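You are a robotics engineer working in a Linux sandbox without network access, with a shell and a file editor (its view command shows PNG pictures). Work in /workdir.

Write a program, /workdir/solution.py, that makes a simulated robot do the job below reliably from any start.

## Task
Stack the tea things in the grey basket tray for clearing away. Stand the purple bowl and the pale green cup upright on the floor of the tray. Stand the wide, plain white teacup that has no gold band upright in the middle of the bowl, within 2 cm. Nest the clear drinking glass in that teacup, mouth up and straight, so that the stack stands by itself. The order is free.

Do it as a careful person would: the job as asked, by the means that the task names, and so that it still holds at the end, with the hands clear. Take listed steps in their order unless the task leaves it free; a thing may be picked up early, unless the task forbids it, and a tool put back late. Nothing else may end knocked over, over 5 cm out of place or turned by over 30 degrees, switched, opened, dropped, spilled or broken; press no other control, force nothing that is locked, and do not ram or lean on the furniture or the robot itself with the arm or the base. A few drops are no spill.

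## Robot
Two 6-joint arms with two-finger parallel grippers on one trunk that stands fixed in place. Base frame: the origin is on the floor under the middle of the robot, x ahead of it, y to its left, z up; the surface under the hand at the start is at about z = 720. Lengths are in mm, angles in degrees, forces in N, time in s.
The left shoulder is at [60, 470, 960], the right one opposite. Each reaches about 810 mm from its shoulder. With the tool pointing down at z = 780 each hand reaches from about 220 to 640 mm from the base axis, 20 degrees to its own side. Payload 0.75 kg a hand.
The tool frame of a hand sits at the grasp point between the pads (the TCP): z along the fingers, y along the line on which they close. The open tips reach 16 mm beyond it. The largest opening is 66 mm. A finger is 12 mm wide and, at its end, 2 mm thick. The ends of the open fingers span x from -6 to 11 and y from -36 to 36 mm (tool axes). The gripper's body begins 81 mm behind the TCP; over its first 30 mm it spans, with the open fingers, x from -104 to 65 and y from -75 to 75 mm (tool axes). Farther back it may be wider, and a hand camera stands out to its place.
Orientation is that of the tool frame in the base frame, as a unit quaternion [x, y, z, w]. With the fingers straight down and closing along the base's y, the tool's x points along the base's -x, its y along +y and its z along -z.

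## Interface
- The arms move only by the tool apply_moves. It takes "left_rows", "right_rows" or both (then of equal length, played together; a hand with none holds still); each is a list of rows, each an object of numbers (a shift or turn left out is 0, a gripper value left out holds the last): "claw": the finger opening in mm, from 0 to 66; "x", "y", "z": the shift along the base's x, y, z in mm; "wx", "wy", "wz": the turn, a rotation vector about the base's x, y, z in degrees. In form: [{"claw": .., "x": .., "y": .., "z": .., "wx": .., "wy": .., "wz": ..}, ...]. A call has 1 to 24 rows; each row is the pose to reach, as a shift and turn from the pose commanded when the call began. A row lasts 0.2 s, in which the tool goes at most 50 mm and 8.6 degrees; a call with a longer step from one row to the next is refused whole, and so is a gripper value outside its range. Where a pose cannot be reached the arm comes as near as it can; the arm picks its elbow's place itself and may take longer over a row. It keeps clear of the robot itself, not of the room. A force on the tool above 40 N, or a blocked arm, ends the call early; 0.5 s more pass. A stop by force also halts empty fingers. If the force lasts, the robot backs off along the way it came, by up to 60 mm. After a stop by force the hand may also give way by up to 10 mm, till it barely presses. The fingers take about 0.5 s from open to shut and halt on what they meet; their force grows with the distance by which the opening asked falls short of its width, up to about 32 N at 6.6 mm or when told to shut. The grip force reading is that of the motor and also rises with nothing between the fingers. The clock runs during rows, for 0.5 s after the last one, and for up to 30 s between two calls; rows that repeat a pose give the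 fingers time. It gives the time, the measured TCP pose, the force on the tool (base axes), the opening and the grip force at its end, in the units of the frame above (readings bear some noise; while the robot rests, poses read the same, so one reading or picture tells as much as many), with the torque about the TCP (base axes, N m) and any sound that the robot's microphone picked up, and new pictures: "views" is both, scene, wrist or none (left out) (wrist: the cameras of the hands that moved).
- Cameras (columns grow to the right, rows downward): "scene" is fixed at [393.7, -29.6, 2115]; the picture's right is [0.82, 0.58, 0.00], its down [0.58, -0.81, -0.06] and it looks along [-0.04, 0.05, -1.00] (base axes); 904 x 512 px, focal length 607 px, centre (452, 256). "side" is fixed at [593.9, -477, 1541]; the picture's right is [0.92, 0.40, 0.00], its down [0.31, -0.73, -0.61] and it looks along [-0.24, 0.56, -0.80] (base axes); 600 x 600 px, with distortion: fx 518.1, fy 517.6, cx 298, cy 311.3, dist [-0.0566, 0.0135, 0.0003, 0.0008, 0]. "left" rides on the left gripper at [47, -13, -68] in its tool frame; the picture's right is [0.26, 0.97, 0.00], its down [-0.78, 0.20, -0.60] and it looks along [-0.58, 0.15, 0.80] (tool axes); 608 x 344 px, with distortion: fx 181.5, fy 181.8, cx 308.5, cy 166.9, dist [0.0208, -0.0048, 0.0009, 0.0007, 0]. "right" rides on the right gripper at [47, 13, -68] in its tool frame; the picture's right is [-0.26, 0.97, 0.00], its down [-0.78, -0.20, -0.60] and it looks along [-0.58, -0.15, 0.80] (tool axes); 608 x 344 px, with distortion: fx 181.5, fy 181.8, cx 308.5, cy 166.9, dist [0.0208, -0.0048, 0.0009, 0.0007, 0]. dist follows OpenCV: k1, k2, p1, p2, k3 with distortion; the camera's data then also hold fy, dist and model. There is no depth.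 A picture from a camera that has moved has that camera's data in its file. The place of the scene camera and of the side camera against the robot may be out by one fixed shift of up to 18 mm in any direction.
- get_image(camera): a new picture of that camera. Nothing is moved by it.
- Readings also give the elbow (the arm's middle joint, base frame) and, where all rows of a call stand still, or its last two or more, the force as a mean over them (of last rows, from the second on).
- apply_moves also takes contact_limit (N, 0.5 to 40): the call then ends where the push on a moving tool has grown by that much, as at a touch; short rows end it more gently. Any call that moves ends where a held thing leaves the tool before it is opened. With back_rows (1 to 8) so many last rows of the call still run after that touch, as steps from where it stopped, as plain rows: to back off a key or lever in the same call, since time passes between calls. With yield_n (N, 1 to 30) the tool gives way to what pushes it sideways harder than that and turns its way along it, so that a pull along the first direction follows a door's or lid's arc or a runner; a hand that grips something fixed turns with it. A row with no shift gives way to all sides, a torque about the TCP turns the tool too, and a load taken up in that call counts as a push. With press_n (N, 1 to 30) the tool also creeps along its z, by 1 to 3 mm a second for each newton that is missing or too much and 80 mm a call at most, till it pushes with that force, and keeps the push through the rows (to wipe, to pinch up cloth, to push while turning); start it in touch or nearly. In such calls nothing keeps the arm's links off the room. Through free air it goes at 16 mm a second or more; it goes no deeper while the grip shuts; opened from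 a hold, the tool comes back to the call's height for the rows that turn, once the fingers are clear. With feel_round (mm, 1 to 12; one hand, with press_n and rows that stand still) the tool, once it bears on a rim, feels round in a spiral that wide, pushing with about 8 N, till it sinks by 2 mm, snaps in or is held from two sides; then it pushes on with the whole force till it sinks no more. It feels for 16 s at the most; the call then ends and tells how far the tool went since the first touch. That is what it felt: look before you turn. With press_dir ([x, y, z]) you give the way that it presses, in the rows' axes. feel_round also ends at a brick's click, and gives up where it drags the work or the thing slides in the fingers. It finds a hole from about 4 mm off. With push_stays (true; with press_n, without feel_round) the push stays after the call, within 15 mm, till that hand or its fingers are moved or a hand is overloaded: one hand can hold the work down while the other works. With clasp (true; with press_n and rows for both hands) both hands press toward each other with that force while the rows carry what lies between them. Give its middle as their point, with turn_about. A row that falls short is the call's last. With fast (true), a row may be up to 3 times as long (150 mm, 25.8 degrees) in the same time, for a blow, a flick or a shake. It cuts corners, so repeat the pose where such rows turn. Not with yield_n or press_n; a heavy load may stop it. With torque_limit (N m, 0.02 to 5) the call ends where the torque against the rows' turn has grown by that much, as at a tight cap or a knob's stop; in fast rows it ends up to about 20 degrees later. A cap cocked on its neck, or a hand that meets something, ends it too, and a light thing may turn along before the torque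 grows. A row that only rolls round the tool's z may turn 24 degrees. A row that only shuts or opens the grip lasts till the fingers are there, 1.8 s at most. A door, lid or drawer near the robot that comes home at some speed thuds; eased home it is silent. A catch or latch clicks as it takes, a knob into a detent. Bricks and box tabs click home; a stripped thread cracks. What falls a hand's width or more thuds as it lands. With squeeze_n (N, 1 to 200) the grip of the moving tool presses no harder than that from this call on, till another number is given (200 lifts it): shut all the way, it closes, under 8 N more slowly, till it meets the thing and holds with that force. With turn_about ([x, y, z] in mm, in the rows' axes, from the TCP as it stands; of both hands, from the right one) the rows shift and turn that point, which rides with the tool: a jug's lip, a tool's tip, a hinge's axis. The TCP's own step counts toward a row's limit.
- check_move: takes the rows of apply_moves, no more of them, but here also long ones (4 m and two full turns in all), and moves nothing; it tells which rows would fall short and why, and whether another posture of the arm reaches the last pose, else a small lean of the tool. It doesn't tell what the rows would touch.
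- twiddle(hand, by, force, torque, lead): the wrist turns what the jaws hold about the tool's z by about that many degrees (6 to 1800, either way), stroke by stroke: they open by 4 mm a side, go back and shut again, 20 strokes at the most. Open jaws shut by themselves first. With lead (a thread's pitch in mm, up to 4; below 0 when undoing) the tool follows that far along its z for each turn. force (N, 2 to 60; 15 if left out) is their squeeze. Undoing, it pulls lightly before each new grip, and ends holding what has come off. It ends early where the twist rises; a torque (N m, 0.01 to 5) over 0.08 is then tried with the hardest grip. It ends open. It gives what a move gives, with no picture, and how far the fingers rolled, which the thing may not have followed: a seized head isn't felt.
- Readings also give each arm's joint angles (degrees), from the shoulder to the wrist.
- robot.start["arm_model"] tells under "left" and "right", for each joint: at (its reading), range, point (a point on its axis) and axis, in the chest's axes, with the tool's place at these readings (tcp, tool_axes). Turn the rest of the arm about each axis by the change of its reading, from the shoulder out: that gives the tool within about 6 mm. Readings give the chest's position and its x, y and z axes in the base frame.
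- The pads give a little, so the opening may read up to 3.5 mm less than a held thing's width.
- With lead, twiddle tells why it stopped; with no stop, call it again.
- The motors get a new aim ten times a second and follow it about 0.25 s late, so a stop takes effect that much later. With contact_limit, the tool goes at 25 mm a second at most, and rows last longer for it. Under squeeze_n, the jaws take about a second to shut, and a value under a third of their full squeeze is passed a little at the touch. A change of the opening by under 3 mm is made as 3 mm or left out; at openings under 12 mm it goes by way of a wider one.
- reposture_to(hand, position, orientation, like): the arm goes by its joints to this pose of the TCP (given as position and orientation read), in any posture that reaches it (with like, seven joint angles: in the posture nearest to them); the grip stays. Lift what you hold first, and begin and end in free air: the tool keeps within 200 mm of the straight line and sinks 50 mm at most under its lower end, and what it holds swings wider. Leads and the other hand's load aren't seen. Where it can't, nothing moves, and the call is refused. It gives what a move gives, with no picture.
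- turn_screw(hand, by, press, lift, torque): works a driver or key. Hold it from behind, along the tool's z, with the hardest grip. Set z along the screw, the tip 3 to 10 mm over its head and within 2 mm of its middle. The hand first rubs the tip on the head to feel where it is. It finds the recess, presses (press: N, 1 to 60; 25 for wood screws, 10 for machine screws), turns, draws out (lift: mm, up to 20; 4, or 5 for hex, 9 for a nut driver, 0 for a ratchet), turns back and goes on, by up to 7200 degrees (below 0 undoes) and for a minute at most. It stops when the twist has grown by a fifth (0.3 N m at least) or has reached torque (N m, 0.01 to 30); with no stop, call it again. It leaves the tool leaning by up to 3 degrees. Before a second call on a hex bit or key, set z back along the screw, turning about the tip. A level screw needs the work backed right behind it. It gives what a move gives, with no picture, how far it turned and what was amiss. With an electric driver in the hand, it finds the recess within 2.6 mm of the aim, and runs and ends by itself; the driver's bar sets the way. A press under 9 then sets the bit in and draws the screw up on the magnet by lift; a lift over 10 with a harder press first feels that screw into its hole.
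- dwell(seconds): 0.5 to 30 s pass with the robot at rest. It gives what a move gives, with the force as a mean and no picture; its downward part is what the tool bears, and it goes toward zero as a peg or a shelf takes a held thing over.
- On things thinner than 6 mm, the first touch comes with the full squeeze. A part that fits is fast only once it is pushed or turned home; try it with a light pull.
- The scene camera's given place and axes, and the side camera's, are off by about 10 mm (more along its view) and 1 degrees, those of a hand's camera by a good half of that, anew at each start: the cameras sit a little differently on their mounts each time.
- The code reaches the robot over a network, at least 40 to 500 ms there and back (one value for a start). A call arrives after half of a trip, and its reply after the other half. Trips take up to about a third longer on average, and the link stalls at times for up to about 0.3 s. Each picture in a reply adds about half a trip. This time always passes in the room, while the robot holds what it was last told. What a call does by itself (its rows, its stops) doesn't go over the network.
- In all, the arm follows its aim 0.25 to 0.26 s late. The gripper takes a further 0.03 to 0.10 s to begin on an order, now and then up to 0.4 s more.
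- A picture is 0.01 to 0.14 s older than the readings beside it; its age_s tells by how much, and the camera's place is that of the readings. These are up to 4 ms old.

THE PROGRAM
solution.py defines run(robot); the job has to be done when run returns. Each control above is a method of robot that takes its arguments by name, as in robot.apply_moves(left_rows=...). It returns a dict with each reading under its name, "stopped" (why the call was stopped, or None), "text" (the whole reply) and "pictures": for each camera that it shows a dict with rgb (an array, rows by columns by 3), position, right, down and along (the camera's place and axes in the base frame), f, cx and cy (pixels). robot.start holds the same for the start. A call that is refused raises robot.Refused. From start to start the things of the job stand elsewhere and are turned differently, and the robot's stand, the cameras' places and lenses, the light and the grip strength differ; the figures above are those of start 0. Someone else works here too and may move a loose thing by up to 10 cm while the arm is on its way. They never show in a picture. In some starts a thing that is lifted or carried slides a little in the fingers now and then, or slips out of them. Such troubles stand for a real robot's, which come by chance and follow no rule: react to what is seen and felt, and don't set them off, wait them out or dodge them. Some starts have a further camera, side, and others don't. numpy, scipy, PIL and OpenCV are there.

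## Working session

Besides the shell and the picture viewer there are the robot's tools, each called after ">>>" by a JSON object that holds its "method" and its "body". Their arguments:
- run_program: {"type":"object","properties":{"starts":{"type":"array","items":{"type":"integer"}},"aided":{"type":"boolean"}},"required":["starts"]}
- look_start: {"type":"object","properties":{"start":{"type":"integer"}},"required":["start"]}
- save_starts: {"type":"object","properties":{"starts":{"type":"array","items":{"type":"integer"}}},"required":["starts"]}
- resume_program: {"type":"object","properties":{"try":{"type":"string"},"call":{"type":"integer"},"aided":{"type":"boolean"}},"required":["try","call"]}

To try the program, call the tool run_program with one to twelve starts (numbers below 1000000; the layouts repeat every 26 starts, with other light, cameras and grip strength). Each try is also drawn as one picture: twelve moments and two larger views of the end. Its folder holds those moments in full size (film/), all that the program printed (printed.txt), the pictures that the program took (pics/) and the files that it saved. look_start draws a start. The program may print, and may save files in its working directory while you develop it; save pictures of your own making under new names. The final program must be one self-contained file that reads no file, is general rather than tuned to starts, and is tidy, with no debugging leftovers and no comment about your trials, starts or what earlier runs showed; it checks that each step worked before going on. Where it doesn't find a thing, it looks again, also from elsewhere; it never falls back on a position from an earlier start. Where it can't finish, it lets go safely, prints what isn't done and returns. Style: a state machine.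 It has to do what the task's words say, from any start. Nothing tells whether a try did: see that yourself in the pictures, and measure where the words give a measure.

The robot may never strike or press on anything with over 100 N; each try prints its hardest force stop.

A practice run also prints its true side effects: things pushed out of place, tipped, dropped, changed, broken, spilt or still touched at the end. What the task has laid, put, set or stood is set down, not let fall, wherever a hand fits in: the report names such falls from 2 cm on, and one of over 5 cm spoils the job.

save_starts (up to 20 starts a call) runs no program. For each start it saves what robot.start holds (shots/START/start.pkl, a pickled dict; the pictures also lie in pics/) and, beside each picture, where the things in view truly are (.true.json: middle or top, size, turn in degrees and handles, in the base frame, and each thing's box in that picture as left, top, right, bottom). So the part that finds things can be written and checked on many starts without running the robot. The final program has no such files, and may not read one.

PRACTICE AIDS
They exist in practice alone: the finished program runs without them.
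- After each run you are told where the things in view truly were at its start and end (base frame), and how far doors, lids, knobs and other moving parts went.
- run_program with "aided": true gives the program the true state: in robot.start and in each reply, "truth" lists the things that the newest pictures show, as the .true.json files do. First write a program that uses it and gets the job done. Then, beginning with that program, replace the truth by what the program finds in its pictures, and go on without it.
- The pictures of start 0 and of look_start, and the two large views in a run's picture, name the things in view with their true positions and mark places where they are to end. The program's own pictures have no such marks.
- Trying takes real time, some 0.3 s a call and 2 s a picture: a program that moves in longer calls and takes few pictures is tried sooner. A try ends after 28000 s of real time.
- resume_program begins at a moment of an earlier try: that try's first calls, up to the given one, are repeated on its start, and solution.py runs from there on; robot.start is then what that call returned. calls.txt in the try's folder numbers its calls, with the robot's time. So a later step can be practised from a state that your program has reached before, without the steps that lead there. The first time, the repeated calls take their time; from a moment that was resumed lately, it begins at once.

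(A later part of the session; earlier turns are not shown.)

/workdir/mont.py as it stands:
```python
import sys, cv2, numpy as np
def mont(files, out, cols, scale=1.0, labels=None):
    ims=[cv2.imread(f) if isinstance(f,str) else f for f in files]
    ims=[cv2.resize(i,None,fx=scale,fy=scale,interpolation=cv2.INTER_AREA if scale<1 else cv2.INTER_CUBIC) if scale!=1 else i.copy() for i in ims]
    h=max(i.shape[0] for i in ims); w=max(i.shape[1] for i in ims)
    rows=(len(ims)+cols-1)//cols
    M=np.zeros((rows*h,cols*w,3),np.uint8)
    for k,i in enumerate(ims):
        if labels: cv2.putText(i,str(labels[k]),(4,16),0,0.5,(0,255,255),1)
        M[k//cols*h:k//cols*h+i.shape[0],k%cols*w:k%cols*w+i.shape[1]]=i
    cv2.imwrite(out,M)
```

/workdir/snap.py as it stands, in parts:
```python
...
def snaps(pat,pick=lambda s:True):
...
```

>>> {"method": "run_program", "body": {"starts": [45,1,2,3,4,5,6,7,8,9,10,11], "aided": true}}

```text
start 45: the program ran to its end; ended at 322 s after 161 calls; force stops 0; side effects: glass tipped; glass is still touched; picture: runs/026_start45/film.png
truly, at the start (base frame, mm): purple plastic bowl middle [302.0, 379.0, 760.0], turned 95.0 degrees; grey basket tray top [440.0, 0.0, 723.0], turned -90.0 degrees; gold-banded cup middle [435.0, -254.0, 755.0], turned -90.0 degrees; teacup middle [520.0, 228.0, 751.0], turned -90.0 degrees; purple tub top [302.0, 379.0, 724.0], turned 95.0 degrees; drinking glass middle [320.0, -240.0, 774.0], turned -90.0 degrees; teacup top [520.0, 240.0, 727.0], turned -90.0 degrees; grey basket tray middle [440.0, 0.0, 754.0], turned -90.0 degrees; paper napkin middle [627.0, 403.0, 725.0], its own corners [[582.0, 457.0, 724.0], [599.0, 340.0, 725.0], [672.0, 350.0, 725.0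], [656.0, 467.0, 725.0]], 100% lying open; paper napkin middle [630.0, 407.0, 724.0], its own corners [[587.0, 461.0, 724.0], [599.0, 344.0, 724.0], [673.0, 352.0, 724.0], [661.0, 469.0, 724.0]], 100% lying open; paper napkin middle [636.0, 399.0, 724.0], its own corners [[600.0, 458.0, 724.0], [599.0, 340.0, 724.0], [673.0, 340.0, 724.0], [674.0, 458.0, 724.0]], 100% lying open
truly, at the end (base frame, mm): purple plastic bowl middle [379.0, -2.0, 763.0], turned -83.0 degrees; grey basket tray top [440.0, 0.0, 723.0], turned -90.0 degrees; gold-banded cup middle [526.0, -56.0, 758.0], turned 32.0 degrees; teacup middle [382.0, -11.0, 758.0], turned -118.0 degrees; purple tub top [379.0, -2.0, 727.0], turned -83.0 degrees; drinking glass middle [233.0, -213.0, 750.0], turned -138.0 degrees; teacup top [388.0, 0.0, 734.0], turned -118.0 degrees; left zip lip middle [231.0, -595.0, 723.0], turned -86.0 degrees; clear zip bag middle [298.0, -650.0, 727.0]; pink tea box lid middle [520.0, -405.0, 765.0], turned 25.0 degrees; middle zip lip middle [235.0, -655.0, 723.0], turned -86.0 degrees; pink tea box middle [520.0, -405.0, 743.0], turned 25.0 degrees; pink sugar box lid middle [565.0, -500.0, 765.0], turned 28.0 degrees; bag clip catch middle [505.0, -572.0, 725.0], turned to -0.0 degrees (shut 0.0, open 35.0); right zip lip middle [239.0, -714.0, 723.0], turned -86.0 degrees; bag clip arm middle [482.0, -614.0, 725.0], turned to 0.0 degrees (shut 0.0, open 70.0)
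truly, parts that move: bag clip arm turns from 0 (shut) to 70 (open) degrees: 0 at the start, 0 to 0 on the way, 0 at the end; bag clip catch turns from 0 (shut) to 35 (open) degrees: -0 at the start, -0 to -0 on the way, -0 at the end
Not done: the drinking glass does not stand in the white teacup.

start 1: the program ran to its end; ended at 323 s after 158 calls; force stops 0; side effects: none; picture: runs/026_start1/film.png
truly, at the start (base frame, mm): purple plastic bowl middle [329.0, 299.0, 760.0], turned 62.0 degrees; grey basket tray top [440.0, 0.0, 723.0], turned -90.0 degrees; gold-banded cup middle [435.0, -254.0, 755.0], turned -90.0 degrees; teacup middle [520.0, 228.0, 751.0], turned -90.0 degrees; purple tub top [329.0, 299.0, 724.0], turned 62.0 degrees; drinking glass middle [320.0, -240.0, 774.0], turned -90.0 degrees; teacup top [520.0, 240.0, 727.0], turned -90.0 degrees; grey basket tray middle [440.0, 0.0, 754.0], turned -90.0 degrees; small paper scrap middle [654.0, -23.0, 721.0], its own corners [[649.0, -12.0, 721.0], [649.0, -34.0, 721.0], [659.0, -34.0, 721.0], [659.0, -12.0, 720.0]], 100% lying open; pink tea box lid middle [520.0, -405.0, 765.0], turned 25.0 degrees; pink tea box middle [520.0, -405.0, 743.0], turned 25.0 degrees
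truly, at the end (base frame, mm): purple plastic bowl middle [377.0, -6.0, 763.0], turned -73.0 degrees; grey basket tray top [440.0, 0.0, 723.0], turned -90.0 degrees; gold-banded cup middle [530.0, -48.0, 758.0], turned 46.0 degrees; teacup middle [379.0, -16.0, 758.0], turned -118.0 degrees; purple tub top [377.0, -6.0, 727.0], turned -73.0 degrees; drinking glass middle [372.0, -206.0, 774.0], turned -85.0 degrees; teacup top [385.0, -5.0, 734.0], turned -118.0 degrees; left zip lip middle [231.0, -595.0, 723.0], turned -86.0 degrees; pink tea box lid middle [520.0, -405.0, 765.0], turned 25.0 degrees; clear zip bag middle [298.0, -650.0, 727.0]; middle zip lip middle [235.0, -655.0, 723.0], turned -86.0 degrees; pink tea box middle [520.0, -405.0, 743.0], turned 25.0 degrees; pink sugar box lid middle [565.0, -500.0, 765.0], turned 28.0 degrees; bag clip catch middle [505.0, -572.0, 725.0], turned to -0.0 degrees (shut 0.0, open 35.0); bag clip arm middle [482.0, -613.0, 725.0], turned to 0.0 degrees (shut 0.0, open 70.0); right zip lip middle [239.0, -714.0, 723.0], turned -86.0 degrees
truly, parts that move: bag clip catch turns from 0 (shut) to 35 (open) degrees: -0 at the start, -0 to -0 on the way, -0 at the end; bag clip arm turns from 0 (shut) to 70 (open) degrees: 0 at the start, 0 to 0 on the way, 0 at the end
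Not done: the drinking glass does not stand in the white teacup.

start 2: the program ran to its end; ended at 311 s after 159 calls; force stops 0; side effects: glass tipped; picture: runs/026_start2/film.png
truly, at the start (base frame, mm): purple plastic bowl middle [325.0, 306.0, 760.0], turned -28.0 degrees; grey basket tray top [440.0, 0.0, 723.0], turned -90.0 degrees; gold-banded cup middle [435.0, -254.0, 755.0], turned -90.0 degrees; teacup middle [520.0, 228.0, 751.0], turned -90.0 degrees; purple tub top [325.0, 306.0, 724.0], turned -28.0 degrees; drinking glass middle [320.0, -240.0, 774.0], turned -90.0 degrees; teacup top [520.0, 240.0, 727.0], turned -90.0 degrees; grey basket tray middle [440.0, 0.0, 754.0], turned -90.0 degrees; small paper scrap middle [654.0, -23.0, 721.0], its own corners [[649.0, -12.0, 721.0], [649.0, -34.0, 721.0], [659.0, -34.0, 721.0], [659.0, -12.0, 720.0]], 100% lying open; pink tea box lid middle [520.0, -405.0, 765.0], turned 25.0 degrees
truly, at the end (base frame, mm): purple plastic bowl middle [373.0, 1.0, 763.0], turned -161.0 degrees; grey basket tray top [440.0, 0.0, 723.0], turned -90.0 degrees; gold-banded cup middle [517.0, -52.0, 758.0], turned 31.0 degrees; teacup middle [375.0, -6.0, 758.0], turned -117.0 degrees; purple tub top [373.0, 1.0, 727.0], turned -161.0 degrees; drinking glass middle [338.0, -321.0, 751.0], turned -147.0 degrees; teacup top [381.0, 4.0, 734.0], turned -117.0 degrees; left zip lip middle [231.0, -595.0, 723.0], turned -86.0 degrees; pink tea box lid middle [520.0, -405.0, 765.0], turned 25.0 degrees; clear zip bag middle [298.0, -650.0, 727.0]; middle zip lip middle [235.0, -655.0, 723.0], turned -86.0 degrees; pink tea box middle [520.0, -405.0, 743.0], turned 25.0 degrees;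 pink sugar box lid middle [565.0, -500.0, 765.0], turned 28.0 degrees; bag clip catch middle [505.0, -572.0, 725.0], turned to -0.0 degrees (shut 0.0, open 35.0); bag clip arm middle [482.0, -614.0, 725.0], turned to 0.0 degrees (shut 0.0, open 70.0); right zip lip middle [239.0, -714.0, 723.0], turned -86.0 degrees
truly, parts that move: bag clip catch turns from 0 (shut) to 35 (open) degrees: -0 at the start, -0 to -0 on the way, -0 at the end; bag clip arm turns from 0 (shut) to 70 (open) degrees: 0 at the start, 0 to 0 on the way, 0 at the end
Not done: the drinking glass does not stand in the white teacup.

start 3: the program ran to its end; ended at 367 s after 171 calls; force stops 0; side effects: glass tipped; picture: runs/026_start3/film.png
truly, at the start (base frame, mm): purple plastic bowl middle [340.0, 277.0, 760.0], turned -121.0 degrees; grey basket tray top [376.0, -15.0, 723.0], turned -94.0 degrees; gold-banded cup middle [435.0, -254.0, 755.0], turned -90.0 degrees; teacup middle [520.0, 228.0, 751.0], turned -90.0 degrees; purple tub top [340.0, 277.0, 724.0], turned -121.0 degrees; drinking glass middle [320.0, -240.0, 774.0], turned -90.0 degrees; teacup top [520.0, 240.0, 727.0], turned -90.0 degrees; grey basket tray middle [376.0, -15.0, 754.0], turned -94.0 degrees; pink tea box lid middle [520.0, -405.0, 765.0], turned 25.0 degrees; small paper scrap middle [654.0, -23.0, 721.0], its own corners [[649.0, -12.0, 721.0], [649.0, -34.0, 721.0], [659.0, -34.0, 721.0], [659.0, -12.0, 720.0]], 100% lying open; pink tea box middle [520.0, -405.0, 743.0], turned 25.0 degrees
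truly, at the end (base frame, mm): purple plastic bowl middle [316.0, -9.0, 763.0], turned -135.0 degrees; grey basket tray top [376.0, -15.0, 723.0], turned -94.0 degrees; gold-banded cup middle [471.0, -72.0, 758.0], turned 24.0 degrees; teacup middle [317.0, -20.0, 758.0], turned -117.0 degrees; purple tub top [316.0, -9.0, 727.0], turned -135.0 degrees; drinking glass middle [275.0, -316.0, 751.0], turned -40.0 degrees; teacup top [323.0, -10.0, 734.0], turned -117.0 degrees; left zip lip middle [231.0, -595.0, 723.0], turned -86.0 degrees; clear zip bag middle [298.0, -650.0, 727.0]; pink tea box lid middle [520.0, -405.0, 765.0], turned 25.0 degrees; middle zip lip middle [235.0, -655.0, 723.0], turned -86.0 degrees; pink tea box middle [520.0, -405.0, 743.0], turned 25.0 degrees; pink sugar box lid middle [565.0, -500.0, 765.0], turned 28.0 degrees; right zip lip middle [239.0, -714.0, 723.0], turned -86.0 degrees; bag clip catch middle [505.0, -572.0, 725.0], turned to -0.0 degrees (shut 0.0, open 35.0); bag clip arm middle [482.0, -614.0, 725.0], turned to 0.0 degrees (shut 0.0, open 70.0)
truly, parts that move: bag clip catch turns from 0 (shut) to 35 (open) degrees: -0 at the start, -0 to -0 on the way, -0 at the end; bag clip arm turns from 0 (shut) to 70 (open) degrees: 0 at the start, 0 to 0 on the way, 0 at the end
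approach: the purple bowl is not where it was
Not done: the drinking glass does not stand in the white teacup.

start 4: the program ran to its end; ended at 325 s after 160 calls; force stops 0; side effects: glass tipped; picture: runs/026_start4/film.png
truly, at the start (base frame, mm): purple plastic bowl middle [314.0, 345.0, 760.0], turned -143.0 degrees; grey basket tray top [413.0, -83.0, 723.0], turned 82.0 degrees; gold-banded cup middle [435.0, -304.0, 755.0], turned -90.0 degrees; teacup middle [520.0, 178.0, 751.0], turned -90.0 degrees; purple tub top [314.0, 345.0, 724.0], turned -143.0 degrees; drinking glass middle [320.0, -290.0, 774.0], turned -90.0 degrees; teacup top [520.0, 190.0, 727.0], turned -90.0 degrees; grey basket tray middle [413.0, -83.0, 754.0], turned 82.0 degrees; paper napkin middle [627.0, 353.0, 725.0], its own corners [[582.0, 407.0, 724.0], [599.0, 290.0, 725.0], [672.0, 300.0, 725.0], [656.0, 417.0, 725.0]], 100% lying open; paper napkin middle [630.0, 357.0, 724.0], its own corners [[587.0, 411.0, 724.0], [599.0, 294.0, 724.0], [673.0, 302.0, 724.0], [661.0, 419.0, 724.0]], 100% lying open; paper napkin middle [636.0, 349.0, 724.0], its own corners [[600.0, 408.0, 724.0], [599.0, 290.0, 724.0], [673.0, 290.0, 724.0], [673.0, 408.0, 724.0]], 100% lying open; small paper scrap middle [654.0, -73.0, 721.0], its own corners [[649.0, -62.0, 721.0], [649.0, -84.0, 721.0], [659.0, -84.0, 721.0], [659.0, -62.0, 720.0]], 100% lying open
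truly, at the end (base frame, mm): purple plastic bowl middle [350.0, -50.0, 763.0], turned -52.0 degrees; grey basket tray top [413.0, -83.0, 723.0], turned 82.0 degrees; gold-banded cup middle [483.0, -153.0, 758.0], turned -44.0 degrees; teacup middle [353.0, -57.0, 758.0], turned -134.0 degrees; purple tub top [350.0, -50.0, 727.0], turned -52.0 degrees; drinking glass middle [251.0, -246.0, 751.0], turned -118.0 degrees; teacup top [361.0, -48.0, 734.0], turned -134.0 degrees; pink tea box lid middle [520.0, -455.0, 765.0], turned 25.0 degrees; left zip lip middle [231.0, -645.0, 723.0], turned -86.0 degrees; pink tea box middle [520.0, -455.0, 743.0], turned 25.0 degrees; clear zip bag middle [298.0, -700.0, 727.0]; middle zip lip middle [235.0, -705.0, 723.0], turned -86.0 degrees; pink sugar box lid middle [565.0, -550.0, 765.0], turned 28.0 degrees; pink sugar box middle [565.0, -550.0, 743.0], turned 28.0 degrees; bag clip arm middle [482.0, -664.0, 725.0], turned to 0.0 degrees (shut 0.0, open 70.0); yellow bag clip middle [483.0, -669.0, 725.0], turned 62.0 degrees
truly, parts that move: bag clip catch turns from 0 (shut) to 35 (open) degrees: -0 at the start, -0 to -0 on the way, -0 at the end; bag clip arm turns from 0 (shut) to 70 (open) degrees: 0 at the start, 0 to 0 on the way, 0 at the end
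Not done: the drinking glass does not stand in the white teacup.

start 5: the program ran to its end; ended at 351 s after 157 calls; force stops 0; side effects: glass tipped; picture: runs/026_start5/film.png
truly, at the start (base frame, mm): purple plastic bowl middle [324.0, 354.0, 760.0], turned 135.0 degrees; grey basket tray top [448.0, -22.0, 723.0], turned -79.0 degrees; gold-banded cup middle [435.0, -254.0, 755.0], turned -90.0 degrees; teacup middle [520.0, 228.0, 751.0], turned -90.0 degrees; purple tub top [324.0, 354.0, 724.0], turned 135.0 degrees; drinking glass middle [320.0, -240.0, 774.0], turned -90.0 degrees; teacup top [520.0, 240.0, 727.0], turned -90.0 degrees; grey basket tray middle [448.0, -22.0, 754.0], turned -79.0 degrees; small paper scrap middle [654.0, -23.0, 721.0], its own corners [[649.0, -12.0, 721.0], [649.0, -34.0, 721.0], [659.0, -34.0, 721.0], [659.0, -12.0, 720.0]], 100% lying open; paper napkin middle [627.0, 403.0, 725.0], its own corners [[582.0, 457.0, 724.0], [599.0, 340.0, 725.0], [672.0, 350.0, 725.0], [656.0, 467.0, 725.0]], 100% lying open; paper napkin middle [630.0, 407.0, 724.0], its own corners [[587.0, 461.0, 724.0], [599.0, 344.0, 724.0], [673.0, 352.0, 724.0], [661.0, 469.0, 724.0]], 100% lying open; paper napkin middle [636.0, 399.0, 724.0], its own corners [[600.0, 458.0, 724.0], [599.0, 340.0, 724.0], [673.0, 340.0, 724.0], [674.0, 458.0, 724.0]], 100% lying open; pink tea box lid middle [520.0, -405.0, 765.0], turned 25.0 degrees; pink tea box middle [520.0, -405.0, 743.0], turned 25.0 degrees
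truly, at the end (base frame, mm): purple plastic bowl middle [381.0, -12.0, 763.0], turned 165.0 degrees; grey basket tray top [448.0, -22.0, 723.0], turned -79.0 degrees; gold-banded cup middle [530.0, -60.0, 758.0], turned 35.0 degrees; teacup middle [381.0, -21.0, 758.0], turned -117.0 degrees; purple tub top [381.0, -12.0, 727.0], turned 165.0 degrees; drinking glass middle [274.0, -316.0, 751.0], turned -40.0 degrees; teacup top [386.0, -11.0, 734.0], turned -117.0 degrees; left zip lip middle [231.0, -595.0, 723.0], turned -86.0 degrees; pink tea box lid middle [520.0, -405.0, 765.0], turned 25.0 degrees; clear zip bag middle [298.0, -650.0, 727.0]; middle zip lip middle [235.0, -655.0, 723.0], turned -86.0 degrees; pink tea box middle [520.0, -405.0, 743.0], turned 25.0 degrees; pink sugar box lid middle [565.0, -500.0, 765.0], turned 28.0 degrees; bag clip catch middle [505.0, -572.0, 725.0], turned to -0.0 degrees (shut 0.0, open 35.0); bag clip arm middle [482.0, -614.0, 725.0], turned to 0.0 degrees (shut 0.0, open 70.0); right zip lip middle [239.0, -714.0, 723.0], turned -86.0 degrees
truly, parts that move: bag clip catch turns from 0 (shut) to 35 (open) degrees: -0 at the start, -0 to -0 on the way, -0 at the end; bag clip arm turns from 0 (shut) to 70 (open) degrees: 0 at the start, 0 to 0 on the way, 0 at the end
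Not done: the drinking glass does not stand in the white teacup.

start 6: the program ran to its end; ended at 348 s after 158 calls; force stops 1, the hardest at 40 N; side effects: none; picture: runs/026_start6/film.png
truly, at the start (base frame, mm): purple plastic bowl middle [340.0, 282.0, 760.0], turned 152.0 degrees; grey basket tray top [467.0, -19.0, 723.0], turned -91.0 degrees; gold-banded cup middle [435.0, -254.0, 755.0], turned -90.0 degrees; teacup middle [520.0, 228.0, 751.0], turned -90.0 degrees; purple tub top [340.0, 282.0, 724.0], turned 152.0 degrees; drinking glass middle [320.0, -240.0, 774.0], turned -90.0 degrees; teacup top [520.0, 240.0, 727.0], turned -90.0 degrees; grey basket tray middle [467.0, -19.0, 754.0], turned -91.0 degrees; paper napkin middle [627.0, 404.0, 725.0], its own corners [[582.0, 457.0, 724.0], [599.0, 340.0, 725.0], [672.0, 350.0, 725.0], [656.0, 467.0, 725.0]], 100% lying open; paper napkin middle [630.0, 407.0, 724.0], its own corners [[587.0, 462.0, 724.0], [599.0, 344.0, 724.0], [673.0, 352.0, 724.0], [660.0, 469.0, 724.0]], 100% lying open; paper napkin middle [636.0, 399.0, 724.0], its own corners [[599.0, 458.0, 724.0], [599.0, 340.0, 724.0], [673.0, 340.0, 724.0], [673.0, 458.0, 724.0]], 100% lying open
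truly, at the end (base frame, mm): purple plastic bowl middle [404.0, -4.0, 763.0], turned 31.0 degrees; grey basket tray top [467.0, -19.0, 723.0], turned -91.0 degrees; gold-banded cup middle [540.0, -77.0, 758.0], turned 31.0 degrees; teacup middle [405.0, -12.0, 758.0], turned -133.0 degrees; purple tub top [404.0, -4.0, 727.0], turned 31.0 degrees; drinking glass middle [288.0, -187.0, 774.0], turned -93.0 degrees; teacup top [413.0, -3.0, 734.0], turned -133.0 degrees; left zip lip middle [231.0, -595.0, 723.0], turned -86.0 degrees; clear zip bag middle [298.0, -650.0, 727.0]; pink tea box lid middle [520.0, -405.0, 765.0], turned 25.0 degrees; middle zip lip middle [235.0, -655.0, 723.0], turned -86.0 degrees; pink tea box middle [520.0, -405.0, 743.0], turned 25.0 degrees; pink sugar box lid middle [565.0, -500.0, 765.0], turned 28.0 degrees; right zip lip middle [239.0, -714.0, 723.0], turned -86.0 degrees; bag clip catch middle [505.0, -572.0, 725.0], turned to -0.0 degrees (shut 0.0, open 35.0); bag clip arm middle [482.0, -613.0, 725.0], turned to 0.0 degrees (shut 0.0, open 70.0)
truly, parts that move: bag clip catch turns from 0 (shut) to 35 (open) degrees: -0 at the start, -0 to -0 on the way, -0 at the end; bag clip arm turns from 0 (shut) to 70 (open) degrees: 0 at the start, 0 to 0 on the way, 0 at the end
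Not done: the drinking glass does not stand in the white teacup.

start 7: the program ran to its end; ended at 335 s after 157 calls; force stops 0; side effects: none; picture: runs/026_start7/film.png
truly, at the start (base frame, mm): purple plastic bowl middle [319.0, 280.0, 760.0], turned -168.0 degrees; grey basket tray top [453.0, -52.0, 723.0], turned 93.0 degrees; gold-banded cup middle [435.0, -304.0, 755.0], turned -90.0 degrees; teacup middle [520.0, 178.0, 751.0], turned -90.0 degrees; purple tub top [319.0, 280.0, 724.0], turned -168.0 degrees; drinking glass middle [320.0, -290.0, 774.0], turned -90.0 degrees; teacup top [520.0, 190.0, 727.0], turned -90.0 degrees; grey basket tray middle [453.0, -52.0, 754.0], turned 93.0 degrees
truly, at the end (base frame, mm): purple plastic bowl middle [388.0, -27.0, 763.0], turned 71.0 degrees; grey basket tray top [453.0, -52.0, 723.0], turned 93.0 degrees; gold-banded cup middle [524.0, -100.0, 758.0], turned 21.0 degrees; teacup middle [387.0, -34.0, 758.0], turned -131.0 degrees; purple tub top [388.0, -27.0, 727.0], turned 71.0 degrees; drinking glass middle [379.0, -272.0, 774.0], turned -87.0 degrees; teacup top [394.0, -25.0, 734.0], turned -131.0 degrees; pink tea box lid middle [520.0, -455.0, 765.0], turned 25.0 degrees; left zip lip middle [231.0, -645.0, 723.0], turned -86.0 degrees; pink tea box middle [520.0, -455.0, 743.0], turned 25.0 degrees; clear zip bag middle [298.0, -700.0, 727.0]; middle zip lip middle [235.0, -705.0, 723.0], turned -86.0 degrees; pink sugar box lid middle [565.0, -550.0, 765.0], turned 28.0 degrees; pink sugar box middle [565.0, -550.0, 743.0], turned 28.0 degrees; right zip lip middle [239.0, -764.0, 723.0], turned -86.0 degrees
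truly, parts that move: bag clip arm turns from 0 (shut) to 70 (open) degrees: 0 at the start, 0 to 0 on the way, 0 at the end; bag clip catch turns from 0 (shut) to 35 (open) degrees: -0 at the start, -0 to -0 on the way, -0 at the end
Not done: the drinking glass does not stand in the white teacup.

start 8: the program ran to its end; ended at 335 s after 164 calls; force stops 0; side effects: none; picture: runs/026_start8/film.png
truly, at the start (base frame, mm): purple plastic bowl middle [364.0, 344.0, 760.0], turned 4.0 degrees; grey basket tray top [400.0, 2.0, 723.0], turned 88.0 degrees; gold-banded cup middle [435.0, -254.0, 755.0], turned -90.0 degrees; teacup middle [520.0, 228.0, 751.0], turned -90.0 degrees; purple tub top [364.0, 344.0, 724.0], turned 4.0 degrees; drinking glass middle [320.0, -240.0, 774.0], turned -90.0 degrees; teacup top [520.0, 240.0, 727.0], turned -90.0 degrees; grey basket tray middle [400.0, 2.0, 754.0], turned 88.0 degrees
truly, at the end (base frame, mm): purple plastic bowl middle [340.0, -1.0, 763.0], turned -146.0 degrees; grey basket tray top [400.0, 2.0, 723.0], turned 88.0 degrees; gold-banded cup middle [487.0, -50.0, 758.0], turned 44.0 degrees; teacup middle [344.0, -13.0, 758.0], turned -115.0 degrees; purple tub top [340.0, -1.0, 727.0], turned -146.0 degrees; drinking glass middle [378.0, -213.0, 774.0], turned -86.0 degrees; teacup top [349.0, -2.0, 734.0], turned -115.0 degrees; left zip lip middle [231.0, -595.0, 723.0], turned -86.0 degrees; pink tea box lid middle [520.0, -405.0, 765.0], turned 25.0 degrees; clear zip bag middle [298.0, -650.0, 727.0]; middle zip lip middle [235.0, -655.0, 723.0], turned -86.0 degrees; pink tea box middle [520.0, -405.0, 743.0], turned 25.0 degrees; pink sugar box lid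 middle [565.0, -500.0, 765.0], turned 28.0 degrees; bag clip catch middle [505.0, -572.0, 725.0], turned to -0.0 degrees (shut 0.0, open 35.0); right zip lip middle [239.0, -714.0, 723.0], turned -86.0 degrees; bag clip arm middle [482.0, -614.0, 725.0], turned to 0.0 degrees (shut 0.0, open 70.0)
truly, parts that move: bag clip catch turns from 0 (shut) to 35 (open) degrees: -0 at the start, -0 to -0 on the way, -0 at the end; bag clip arm turns from 0 (shut) to 70 (open) degrees: 0 at the start, 0 to 0 on the way, 0 at the end
Not done: the drinking glass does not stand in the white teacup.

start 9: the program ran to its end; ended at 347 s after 166 calls; force stops 0; side effects: none; picture: runs/026_start9/film.png
truly, at the start (base frame, mm): purple plastic bowl middle [321.0, 372.0, 760.0], turned 56.0 degrees; grey basket tray top [460.0, -11.0, 723.0], turned -90.0 degrees; gold-banded cup middle [435.0, -254.0, 755.0], turned -90.0 degrees; teacup middle [520.0, 228.0, 751.0], turned -90.0 degrees; purple tub top [321.0, 372.0, 724.0], turned 56.0 degrees; drinking glass middle [320.0, -240.0, 774.0], turned -90.0 degrees; teacup top [520.0, 240.0, 727.0], turned -90.0 degrees; grey basket tray middle [460.0, -11.0, 754.0], turned -90.0 degrees; paper napkin middle [627.0, 404.0, 725.0], its own corners [[582.0, 457.0, 724.0], [599.0, 340.0, 725.0], [672.0, 350.0, 725.0], [656.0, 467.0, 725.0]], 100% lying open; paper napkin middle [630.0, 407.0, 724.0], its own corners [[587.0, 462.0, 724.0], [599.0, 344.0, 724.0], [673.0, 352.0, 724.0], [660.0, 469.0, 724.0]], 100% lying open; paper napkin middle [636.0, 399.0, 724.0], its own corners [[599.0, 458.0, 724.0], [599.0, 340.0, 724.0], [673.0, 340.0, 724.0], [673.0, 458.0, 724.0]], 100% lying open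; small paper scrap middle [654.0, -23.0, 721.0], its own corners [[649.0, -12.0, 721.0], [649.0, -34.0, 721.0], [659.0, -34.0, 721.0], [659.0, -12.0, 720.0]], 100% lying open; pink tea box lid middle [520.0, -405.0, 765.0], turned 25.0 degrees
truly, at the end (base frame, mm): purple plastic bowl middle [396.0, 1.0, 763.0], turned -110.0 degrees; grey basket tray top [460.0, -11.0, 723.0], turned -90.0 degrees; gold-banded cup middle [534.0, -73.0, 758.0], turned 10.0 degrees; teacup middle [398.0, -7.0, 758.0], turned -119.0 degrees; purple tub top [396.0, 1.0, 727.0], turned -110.0 degrees; drinking glass middle [383.0, -250.0, 774.0], turned -87.0 degrees; teacup top [404.0, 3.0, 734.0], turned -119.0 degrees; left zip lip middle [231.0, -595.0, 723.0], turned -86.0 degrees; clear zip bag middle [298.0, -650.0, 727.0]; pink tea box lid middle [520.0, -405.0, 765.0], turned 25.0 degrees; middle zip lip middle [235.0, -655.0, 723.0], turned -86.0 degrees; pink tea box middle [520.0, -405.0, 743.0], turned 25.0 degrees; pink sugar box lid middle [565.0, -500.0, 765.0], turned 28.0 degrees; bag clip catch middle [505.0, -572.0, 725.0], turned to -0.0 degrees (shut 0.0, open 35.0); right zip lip middle [239.0, -714.0, 723.0], turned -86.0 degrees; bag clip arm middle [482.0, -613.0, 725.0], turned to 0.0 degrees (shut 0.0, open 70.0)
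truly, parts that move: bag clip catch turns from 0 (shut) to 35 (open) degrees: -0 at the start, -0 to -0 on the way, -0 at the end; bag clip arm turns from 0 (shut) to 70 (open) degrees: 0 at the start, 0 to 0 on the way, 0 at the end
Not done: the drinking glass does not stand in the white teacup.

start 10: the program ran to its end; ended at 343 s after 158 calls; force stops 0; side effects: none; picture: runs/026_start10/film.png
truly, at the start (base frame, mm): purple plastic bowl middle [338.0, 367.0, 760.0], turned 134.0 degrees; grey basket tray top [417.0, -38.0, 723.0], turned -92.0 degrees; gold-banded cup middle [435.0, -254.0, 755.0], turned -90.0 degrees; teacup middle [520.0, 228.0, 751.0], turned -90.0 degrees; purple tub top [338.0, 367.0, 724.0], turned 134.0 degrees; drinking glass middle [320.0, -240.0, 774.0], turned -90.0 degrees; teacup top [520.0, 240.0, 727.0], turned -90.0 degrees; grey basket tray middle [417.0, -38.0, 754.0], turned -92.0 degrees; small paper scrap middle [654.0, -23.0, 721.0], its own corners [[649.0, -12.0, 721.0], [649.0, -34.0, 721.0], [659.0, -34.0, 721.0], [659.0, -12.0, 720.0]], 100% lying open; pink tea box lid middle [520.0, -405.0, 765.0], turned 25.0 degrees
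truly, at the end (base frame, mm): purple plastic bowl middle [356.0, -15.0, 763.0], turned 150.0 degrees; grey basket tray top [417.0, -38.0, 723.0], turned -92.0 degrees; gold-banded cup middle [488.0, -84.0, 758.0], turned 65.0 degrees; teacup middle [354.0, -25.0, 758.0], turned -132.0 degrees; purple tub top [356.0, -15.0, 727.0], turned 150.0 degrees; drinking glass middle [379.0, -221.0, 774.0], turned -81.0 degrees; teacup top [362.0, -16.0, 734.0], turned -132.0 degrees; left zip lip middle [231.0, -595.0, 723.0], turned -86.0 degrees; clear zip bag middle [298.0, -650.0, 727.0]; pink tea box lid middle [520.0, -405.0, 765.0], turned 25.0 degrees; middle zip lip middle [235.0, -655.0, 723.0], turned -86.0 degrees; pink tea box middle [520.0, -405.0, 743.0], turned 25.0 degrees; pink sugar box lid middle [565.0, -500.0, 765.0], turned 28.0 degrees; right zip lip middle [239.0, -714.0, 723.0], turned -86.0 degrees; bag clip arm middle [482.0, -613.0, 725.0], turned to 0.0 degrees (shut 0.0, open 70.0); yellow bag clip middle [483.0, -619.0, 725.0], turned 62.0 degrees
truly, parts that move: bag clip arm turns from 0 (shut) to 70 (open) degrees: 0 at the start, 0 to 0 on the way, 0 at the end; bag clip catch turns from 0 (shut) to 35 (open) degrees: -0 at the start, -0 to -0 on the way, -0 at the end
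Not done: the drinking glass does not stand in the white teacup.

start 11: the program ran to its end; ended at 357 s after 171 calls; force stops 0; side effects: none; picture: runs/026_start11/film.png
truly, at the start (base frame, mm): purple plastic bowl middle [312.0, 281.0, 760.0], turned 32.0 degrees; grey basket tray top [410.0, -17.0, 723.0], turned 86.0 degrees; gold-banded cup middle [435.0, -254.0, 755.0], turned -90.0 degrees; teacup middle [520.0, 228.0, 751.0], turned -90.0 degrees; purple tub top [312.0, 281.0, 724.0], turned 32.0 degrees; drinking glass middle [320.0, -240.0, 774.0], turned -90.0 degrees; teacup top [520.0, 240.0, 727.0], turned -90.0 degrees; grey basket tray middle [410.0, -17.0, 754.0], turned 86.0 degrees; small paper scrap middle [654.0, -23.0, 721.0], its own corners [[649.0, -12.0, 721.0], [649.0, -34.0, 721.0], [659.0, -34.0, 721.0], [659.0, -12.0, 720.0]], 100% lying open; pink tea box lid middle [520.0, -405.0, 765.0], turned 25.0 degrees; pink tea box middle [520.0, -405.0, 743.0], turned 25.0 degrees
truly, at the end (base frame, mm): purple plastic bowl middle [351.0, 0.0, 763.0], turned 47.0 degrees; grey basket tray top [410.0, -17.0, 723.0], turned 86.0 degrees; gold-banded cup middle [490.0, -77.0, 758.0], turned 13.0 degrees; teacup middle [353.0, -7.0, 758.0], turned -118.0 degrees; purple tub top [351.0, 0.0, 727.0], turned 47.0 degrees; drinking glass middle [227.0, -217.0, 774.0], turned -98.0 degrees; teacup top [358.0, 4.0, 734.0], turned -118.0 degrees; left zip lip middle [231.0, -595.0, 723.0], turned -86.0 degrees; pink tea box lid middle [520.0, -405.0, 765.0], turned 25.0 degrees; clear zip bag middle [298.0, -650.0, 727.0]; middle zip lip middle [235.0, -655.0, 723.0], turned -86.0 degrees; pink tea box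 middle [520.0, -405.0, 743.0], turned 25.0 degrees; pink sugar box lid middle [565.0, -500.0, 765.0], turned 28.0 degrees; bag clip arm middle [482.0, -614.0, 725.0], turned to 0.0 degrees (shut 0.0, open 70.0); right zip lip middle [239.0, -714.0, 723.0], turned -86.0 degrees; yellow bag clip middle [483.0, -619.0, 725.0], turned 62.0 degrees
truly, parts that move: bag clip catch turns from 0 (shut) to 35 (open) degrees: -0 at the start, -0 to -0 on the way, -0 at the end; bag clip arm turns from 0 (shut) to 70 (open) degrees: 0 at the start, 0 to 0 on the way, 0 at the end
approach: the drinking glass is not where it was
Not done: the drinking glass does not stand in the white teacup.
```

```bash
cd /workdir; grep -h -B3 -A2 STOP runs/026_start6/trace.txt | cut -c1-200; grep -h STAGED runs/026_*/trace.txt | cut -c1-220; grep -h "move" runs/026_start*/trace.txt | awk '$1<30' | grep -o "elb [0-9]*" | sort | uniq -c | sort -k3 -n | head -12; python3 - <<'E'
from snap import *
ims=[];lab=[]
for st in (45,2,3,4,5):
    t=open('runs/026_start%d/trace.txt'%st).read().split('\n'); i0=[int(l.split()[0]) for l in t if 'STAGED' in l][0]
    S=[s for s in pickle.load(open('runs/026_start%d/snaps.pkl'%st,'rb')) if s['i']>i0]; log=pickle.load(open('runs/026_start%d/log.pkl'%st,'rb'))
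    print(st,[(s['i'],s['camera']) for s in S])
    for s in [S[0],S[1],S[2],S[5]]:
        im=log[s['i']][2]['pictures'][s['camera']]['rgb'][...,::-1]; ims.append(((im/255.)**.7*255).astype(np.uint8)); lab.append('%d %d'%(st,s['i']))
mont(ims,'v/a.png',4,0.8,lab)
E
```

```text
146   fit#99 right tray 123/0.84 bowl 25/0.96 teacup 0/0.00 cup 22/0.82
148   move right [ 301.1 -182.7  871.3] v 30 err [-1.6 -0.7 -0.5 -0.2  0.3 -0.2] F [ 6.4  8.4 -4. ] w 52.2 elb 111 j6 -60 
149   fit#100 right tray 143/0.91 bowl 17/1.00 teacup 0/0.00 cup 73/0.88
152   move right [ 297.9 -161.9  809.3] v 30 err [16.3  6.  36.7  8.  -4.2 10.2] F [10.7  8.7  3.3] w 52.2 elb 96 j6 12 STOP stopped in row 11 (right hand): the force on the tool passed its limit at 4
152 the right arm was stopped: stopped in row 11 (right hand): the force on the tool passed its limit at 40 N (the readings are from after the stop); the commanded pose is now the measured one
153   move right [ 287.5 -167.6  821.3] v 30 err [ 1.9  3.6 18.3  2.4 -1.7  1.1] F [ 3.9  4.  10.9] w 52.0 elb 114 j6 -29 
137 STAGED way 34 [ 315.7 -239.6  718. ] {'name': 'drinking glass', 'centre': [371.0, -208.0, 774.0], 'size': [72.0, 70.0, 108.0], 'yaw': -91.0, 'tilt': 0, 'foot_top_z': [720.0, 828.0]}
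137 STAGED way 21 [ 318.3 -235.8  720. ] {'name': 'drinking glass', 'centre': [376.0, -219.0, 774.0], 'size': [72.0, 70.0, 108.0], 'yaw': -92.0, 'tilt': 0, 'foot_top_z': [720.0, 828.0]}
150 STAGED way 16 [ 227.1 -217.4  718.9] {'name': 'drinking glass', 'centre': [227.0, -217.0, 774.0], 'size': [72.0, 70.0, 108.0], 'yaw': -98.0, 'tilt': 0, 'foot_top_z': [720.0, 828.0]}
138 STAGED way 295 [ 317.6 -241.8  719.5] {'name': 'drinking glass', 'centre': [338.0, -321.0, 751.0], 'size': [72.0, 70.0, 108.0], 'yaw': -147.0, 'tilt': 84, 'foot_top_z': [702.0, 799.0]}
150 STAGED way 238 [ 325.2 -236.1  719.6] {'name': 'drinking glass', 'centre': [275.0, -316.0, 751.0], 'size': [72.0, 70.0, 108.0], 'yaw': -40.0, 'tilt': 84, 'foot_top_z': [696.0, 805.0]}
139 STAGED way 140 [ 323.6 -293.8  719.1] {'name': 'drinking glass', 'centre': [251.0, -246.0, 751.0], 'size': [72.0, 70.0, 108.0], 'yaw': -118.0, 'tilt': 84, 'foot_top_z': [696.0, 806.0]}
140 STAGED way 139 [ 328.4 -240.7  719.5] {'name': 'drinking glass', 'centre': [233.0, -213.0, 750.0], 'size': [72.0, 70.0, 108.0], 'yaw': -138.0, 'tilt': 85, 'foot_top_z': [695.0, 806.0]}
136 STAGED way 233 [ 312.9 -237.4  719.3] {'name': 'drinking glass', 'centre': [274.0, -316.0, 751.0], 'size': [72.0, 70.0, 108.0], 'yaw': -40.0, 'tilt': 84, 'foot_top_z': [696.0, 805.0]}
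137 STAGED way 123 [ 320.5 -238.3  719.3] {'name': 'drinking glass', 'centre': [288.0, -188.0, 774.0], 'size': [72.0, 70.0, 108.0], 'yaw': -94.0, 'tilt': 0, 'foot_top_z': [720.0, 828.0]}
136 STAGED way 16 [ 324.9 -287.2  720.5] {'name': 'drinking glass', 'centre': [378.0, -273.0, 774.0], 'size': [72.0, 70.0, 108.0], 'yaw': -89.0, 'tilt': 0, 'foot_top_z': [720.0, 828.0]}
143 STAGED way 27 [ 323.4 -242.2  719.6] {'name': 'drinking glass', 'centre': [377.0, -214.0, 774.0], 'size': [72.0, 70.0, 108.0], 'yaw': -88.0, 'tilt': 0, 'foot_top_z': [720.0, 828.0]}
145 STAGED way 350 [ 324.8 -235.4  720.9] {'name': 'drinking glass', 'centre': [383.0, -250.0, 774.0], 'size': [72.0, 70.0, 108.0], 'yaw': -87.0, 'tilt': 0, 'foot_top_z': [720.0, 828.0]}
      1 elb 47
      2 elb 49
      2 elb 50
      1 elb 51
      4 elb 52
      6 elb 53
      3 elb 54
     11 elb 55
      9 elb 56
     15 elb 57
      9 elb 58
      8 elb 59
45 [(142, 'right'), (145, 'right'), (147, 'right'), (149, 'right'), (152, 'right'), (155, 'right'), (157, 'right'), (160, 'scene'), (161, 'side')]
2 [(140, 'right'), (143, 'right'), (145, 'right'), (147, 'right'), (150, 'right'), (153, 'right'), (155, 'right'), (158, 'scene'), (159, 'side')]
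3 [(152, 'right'), (155, 'right'), (157, 'right'), (159, 'right'), (162, 'right'), (165, 'right'), (167, 'right'), (170, 'scene'), (171, 'side')]
4 [(141, 'right'), (144, 'right'), (146, 'right'), (148, 'right'), (151, 'right'), (154, 'right'), (156, 'right'), (159, 'scene'), (160, 'side')]
5 [(138, 'right'), (141, 'right'), (143, 'right'), (145, 'right'), (148, 'right'), (151, 'right'), (153, 'right'), (156, 'scene'), (157, 'side')]
```

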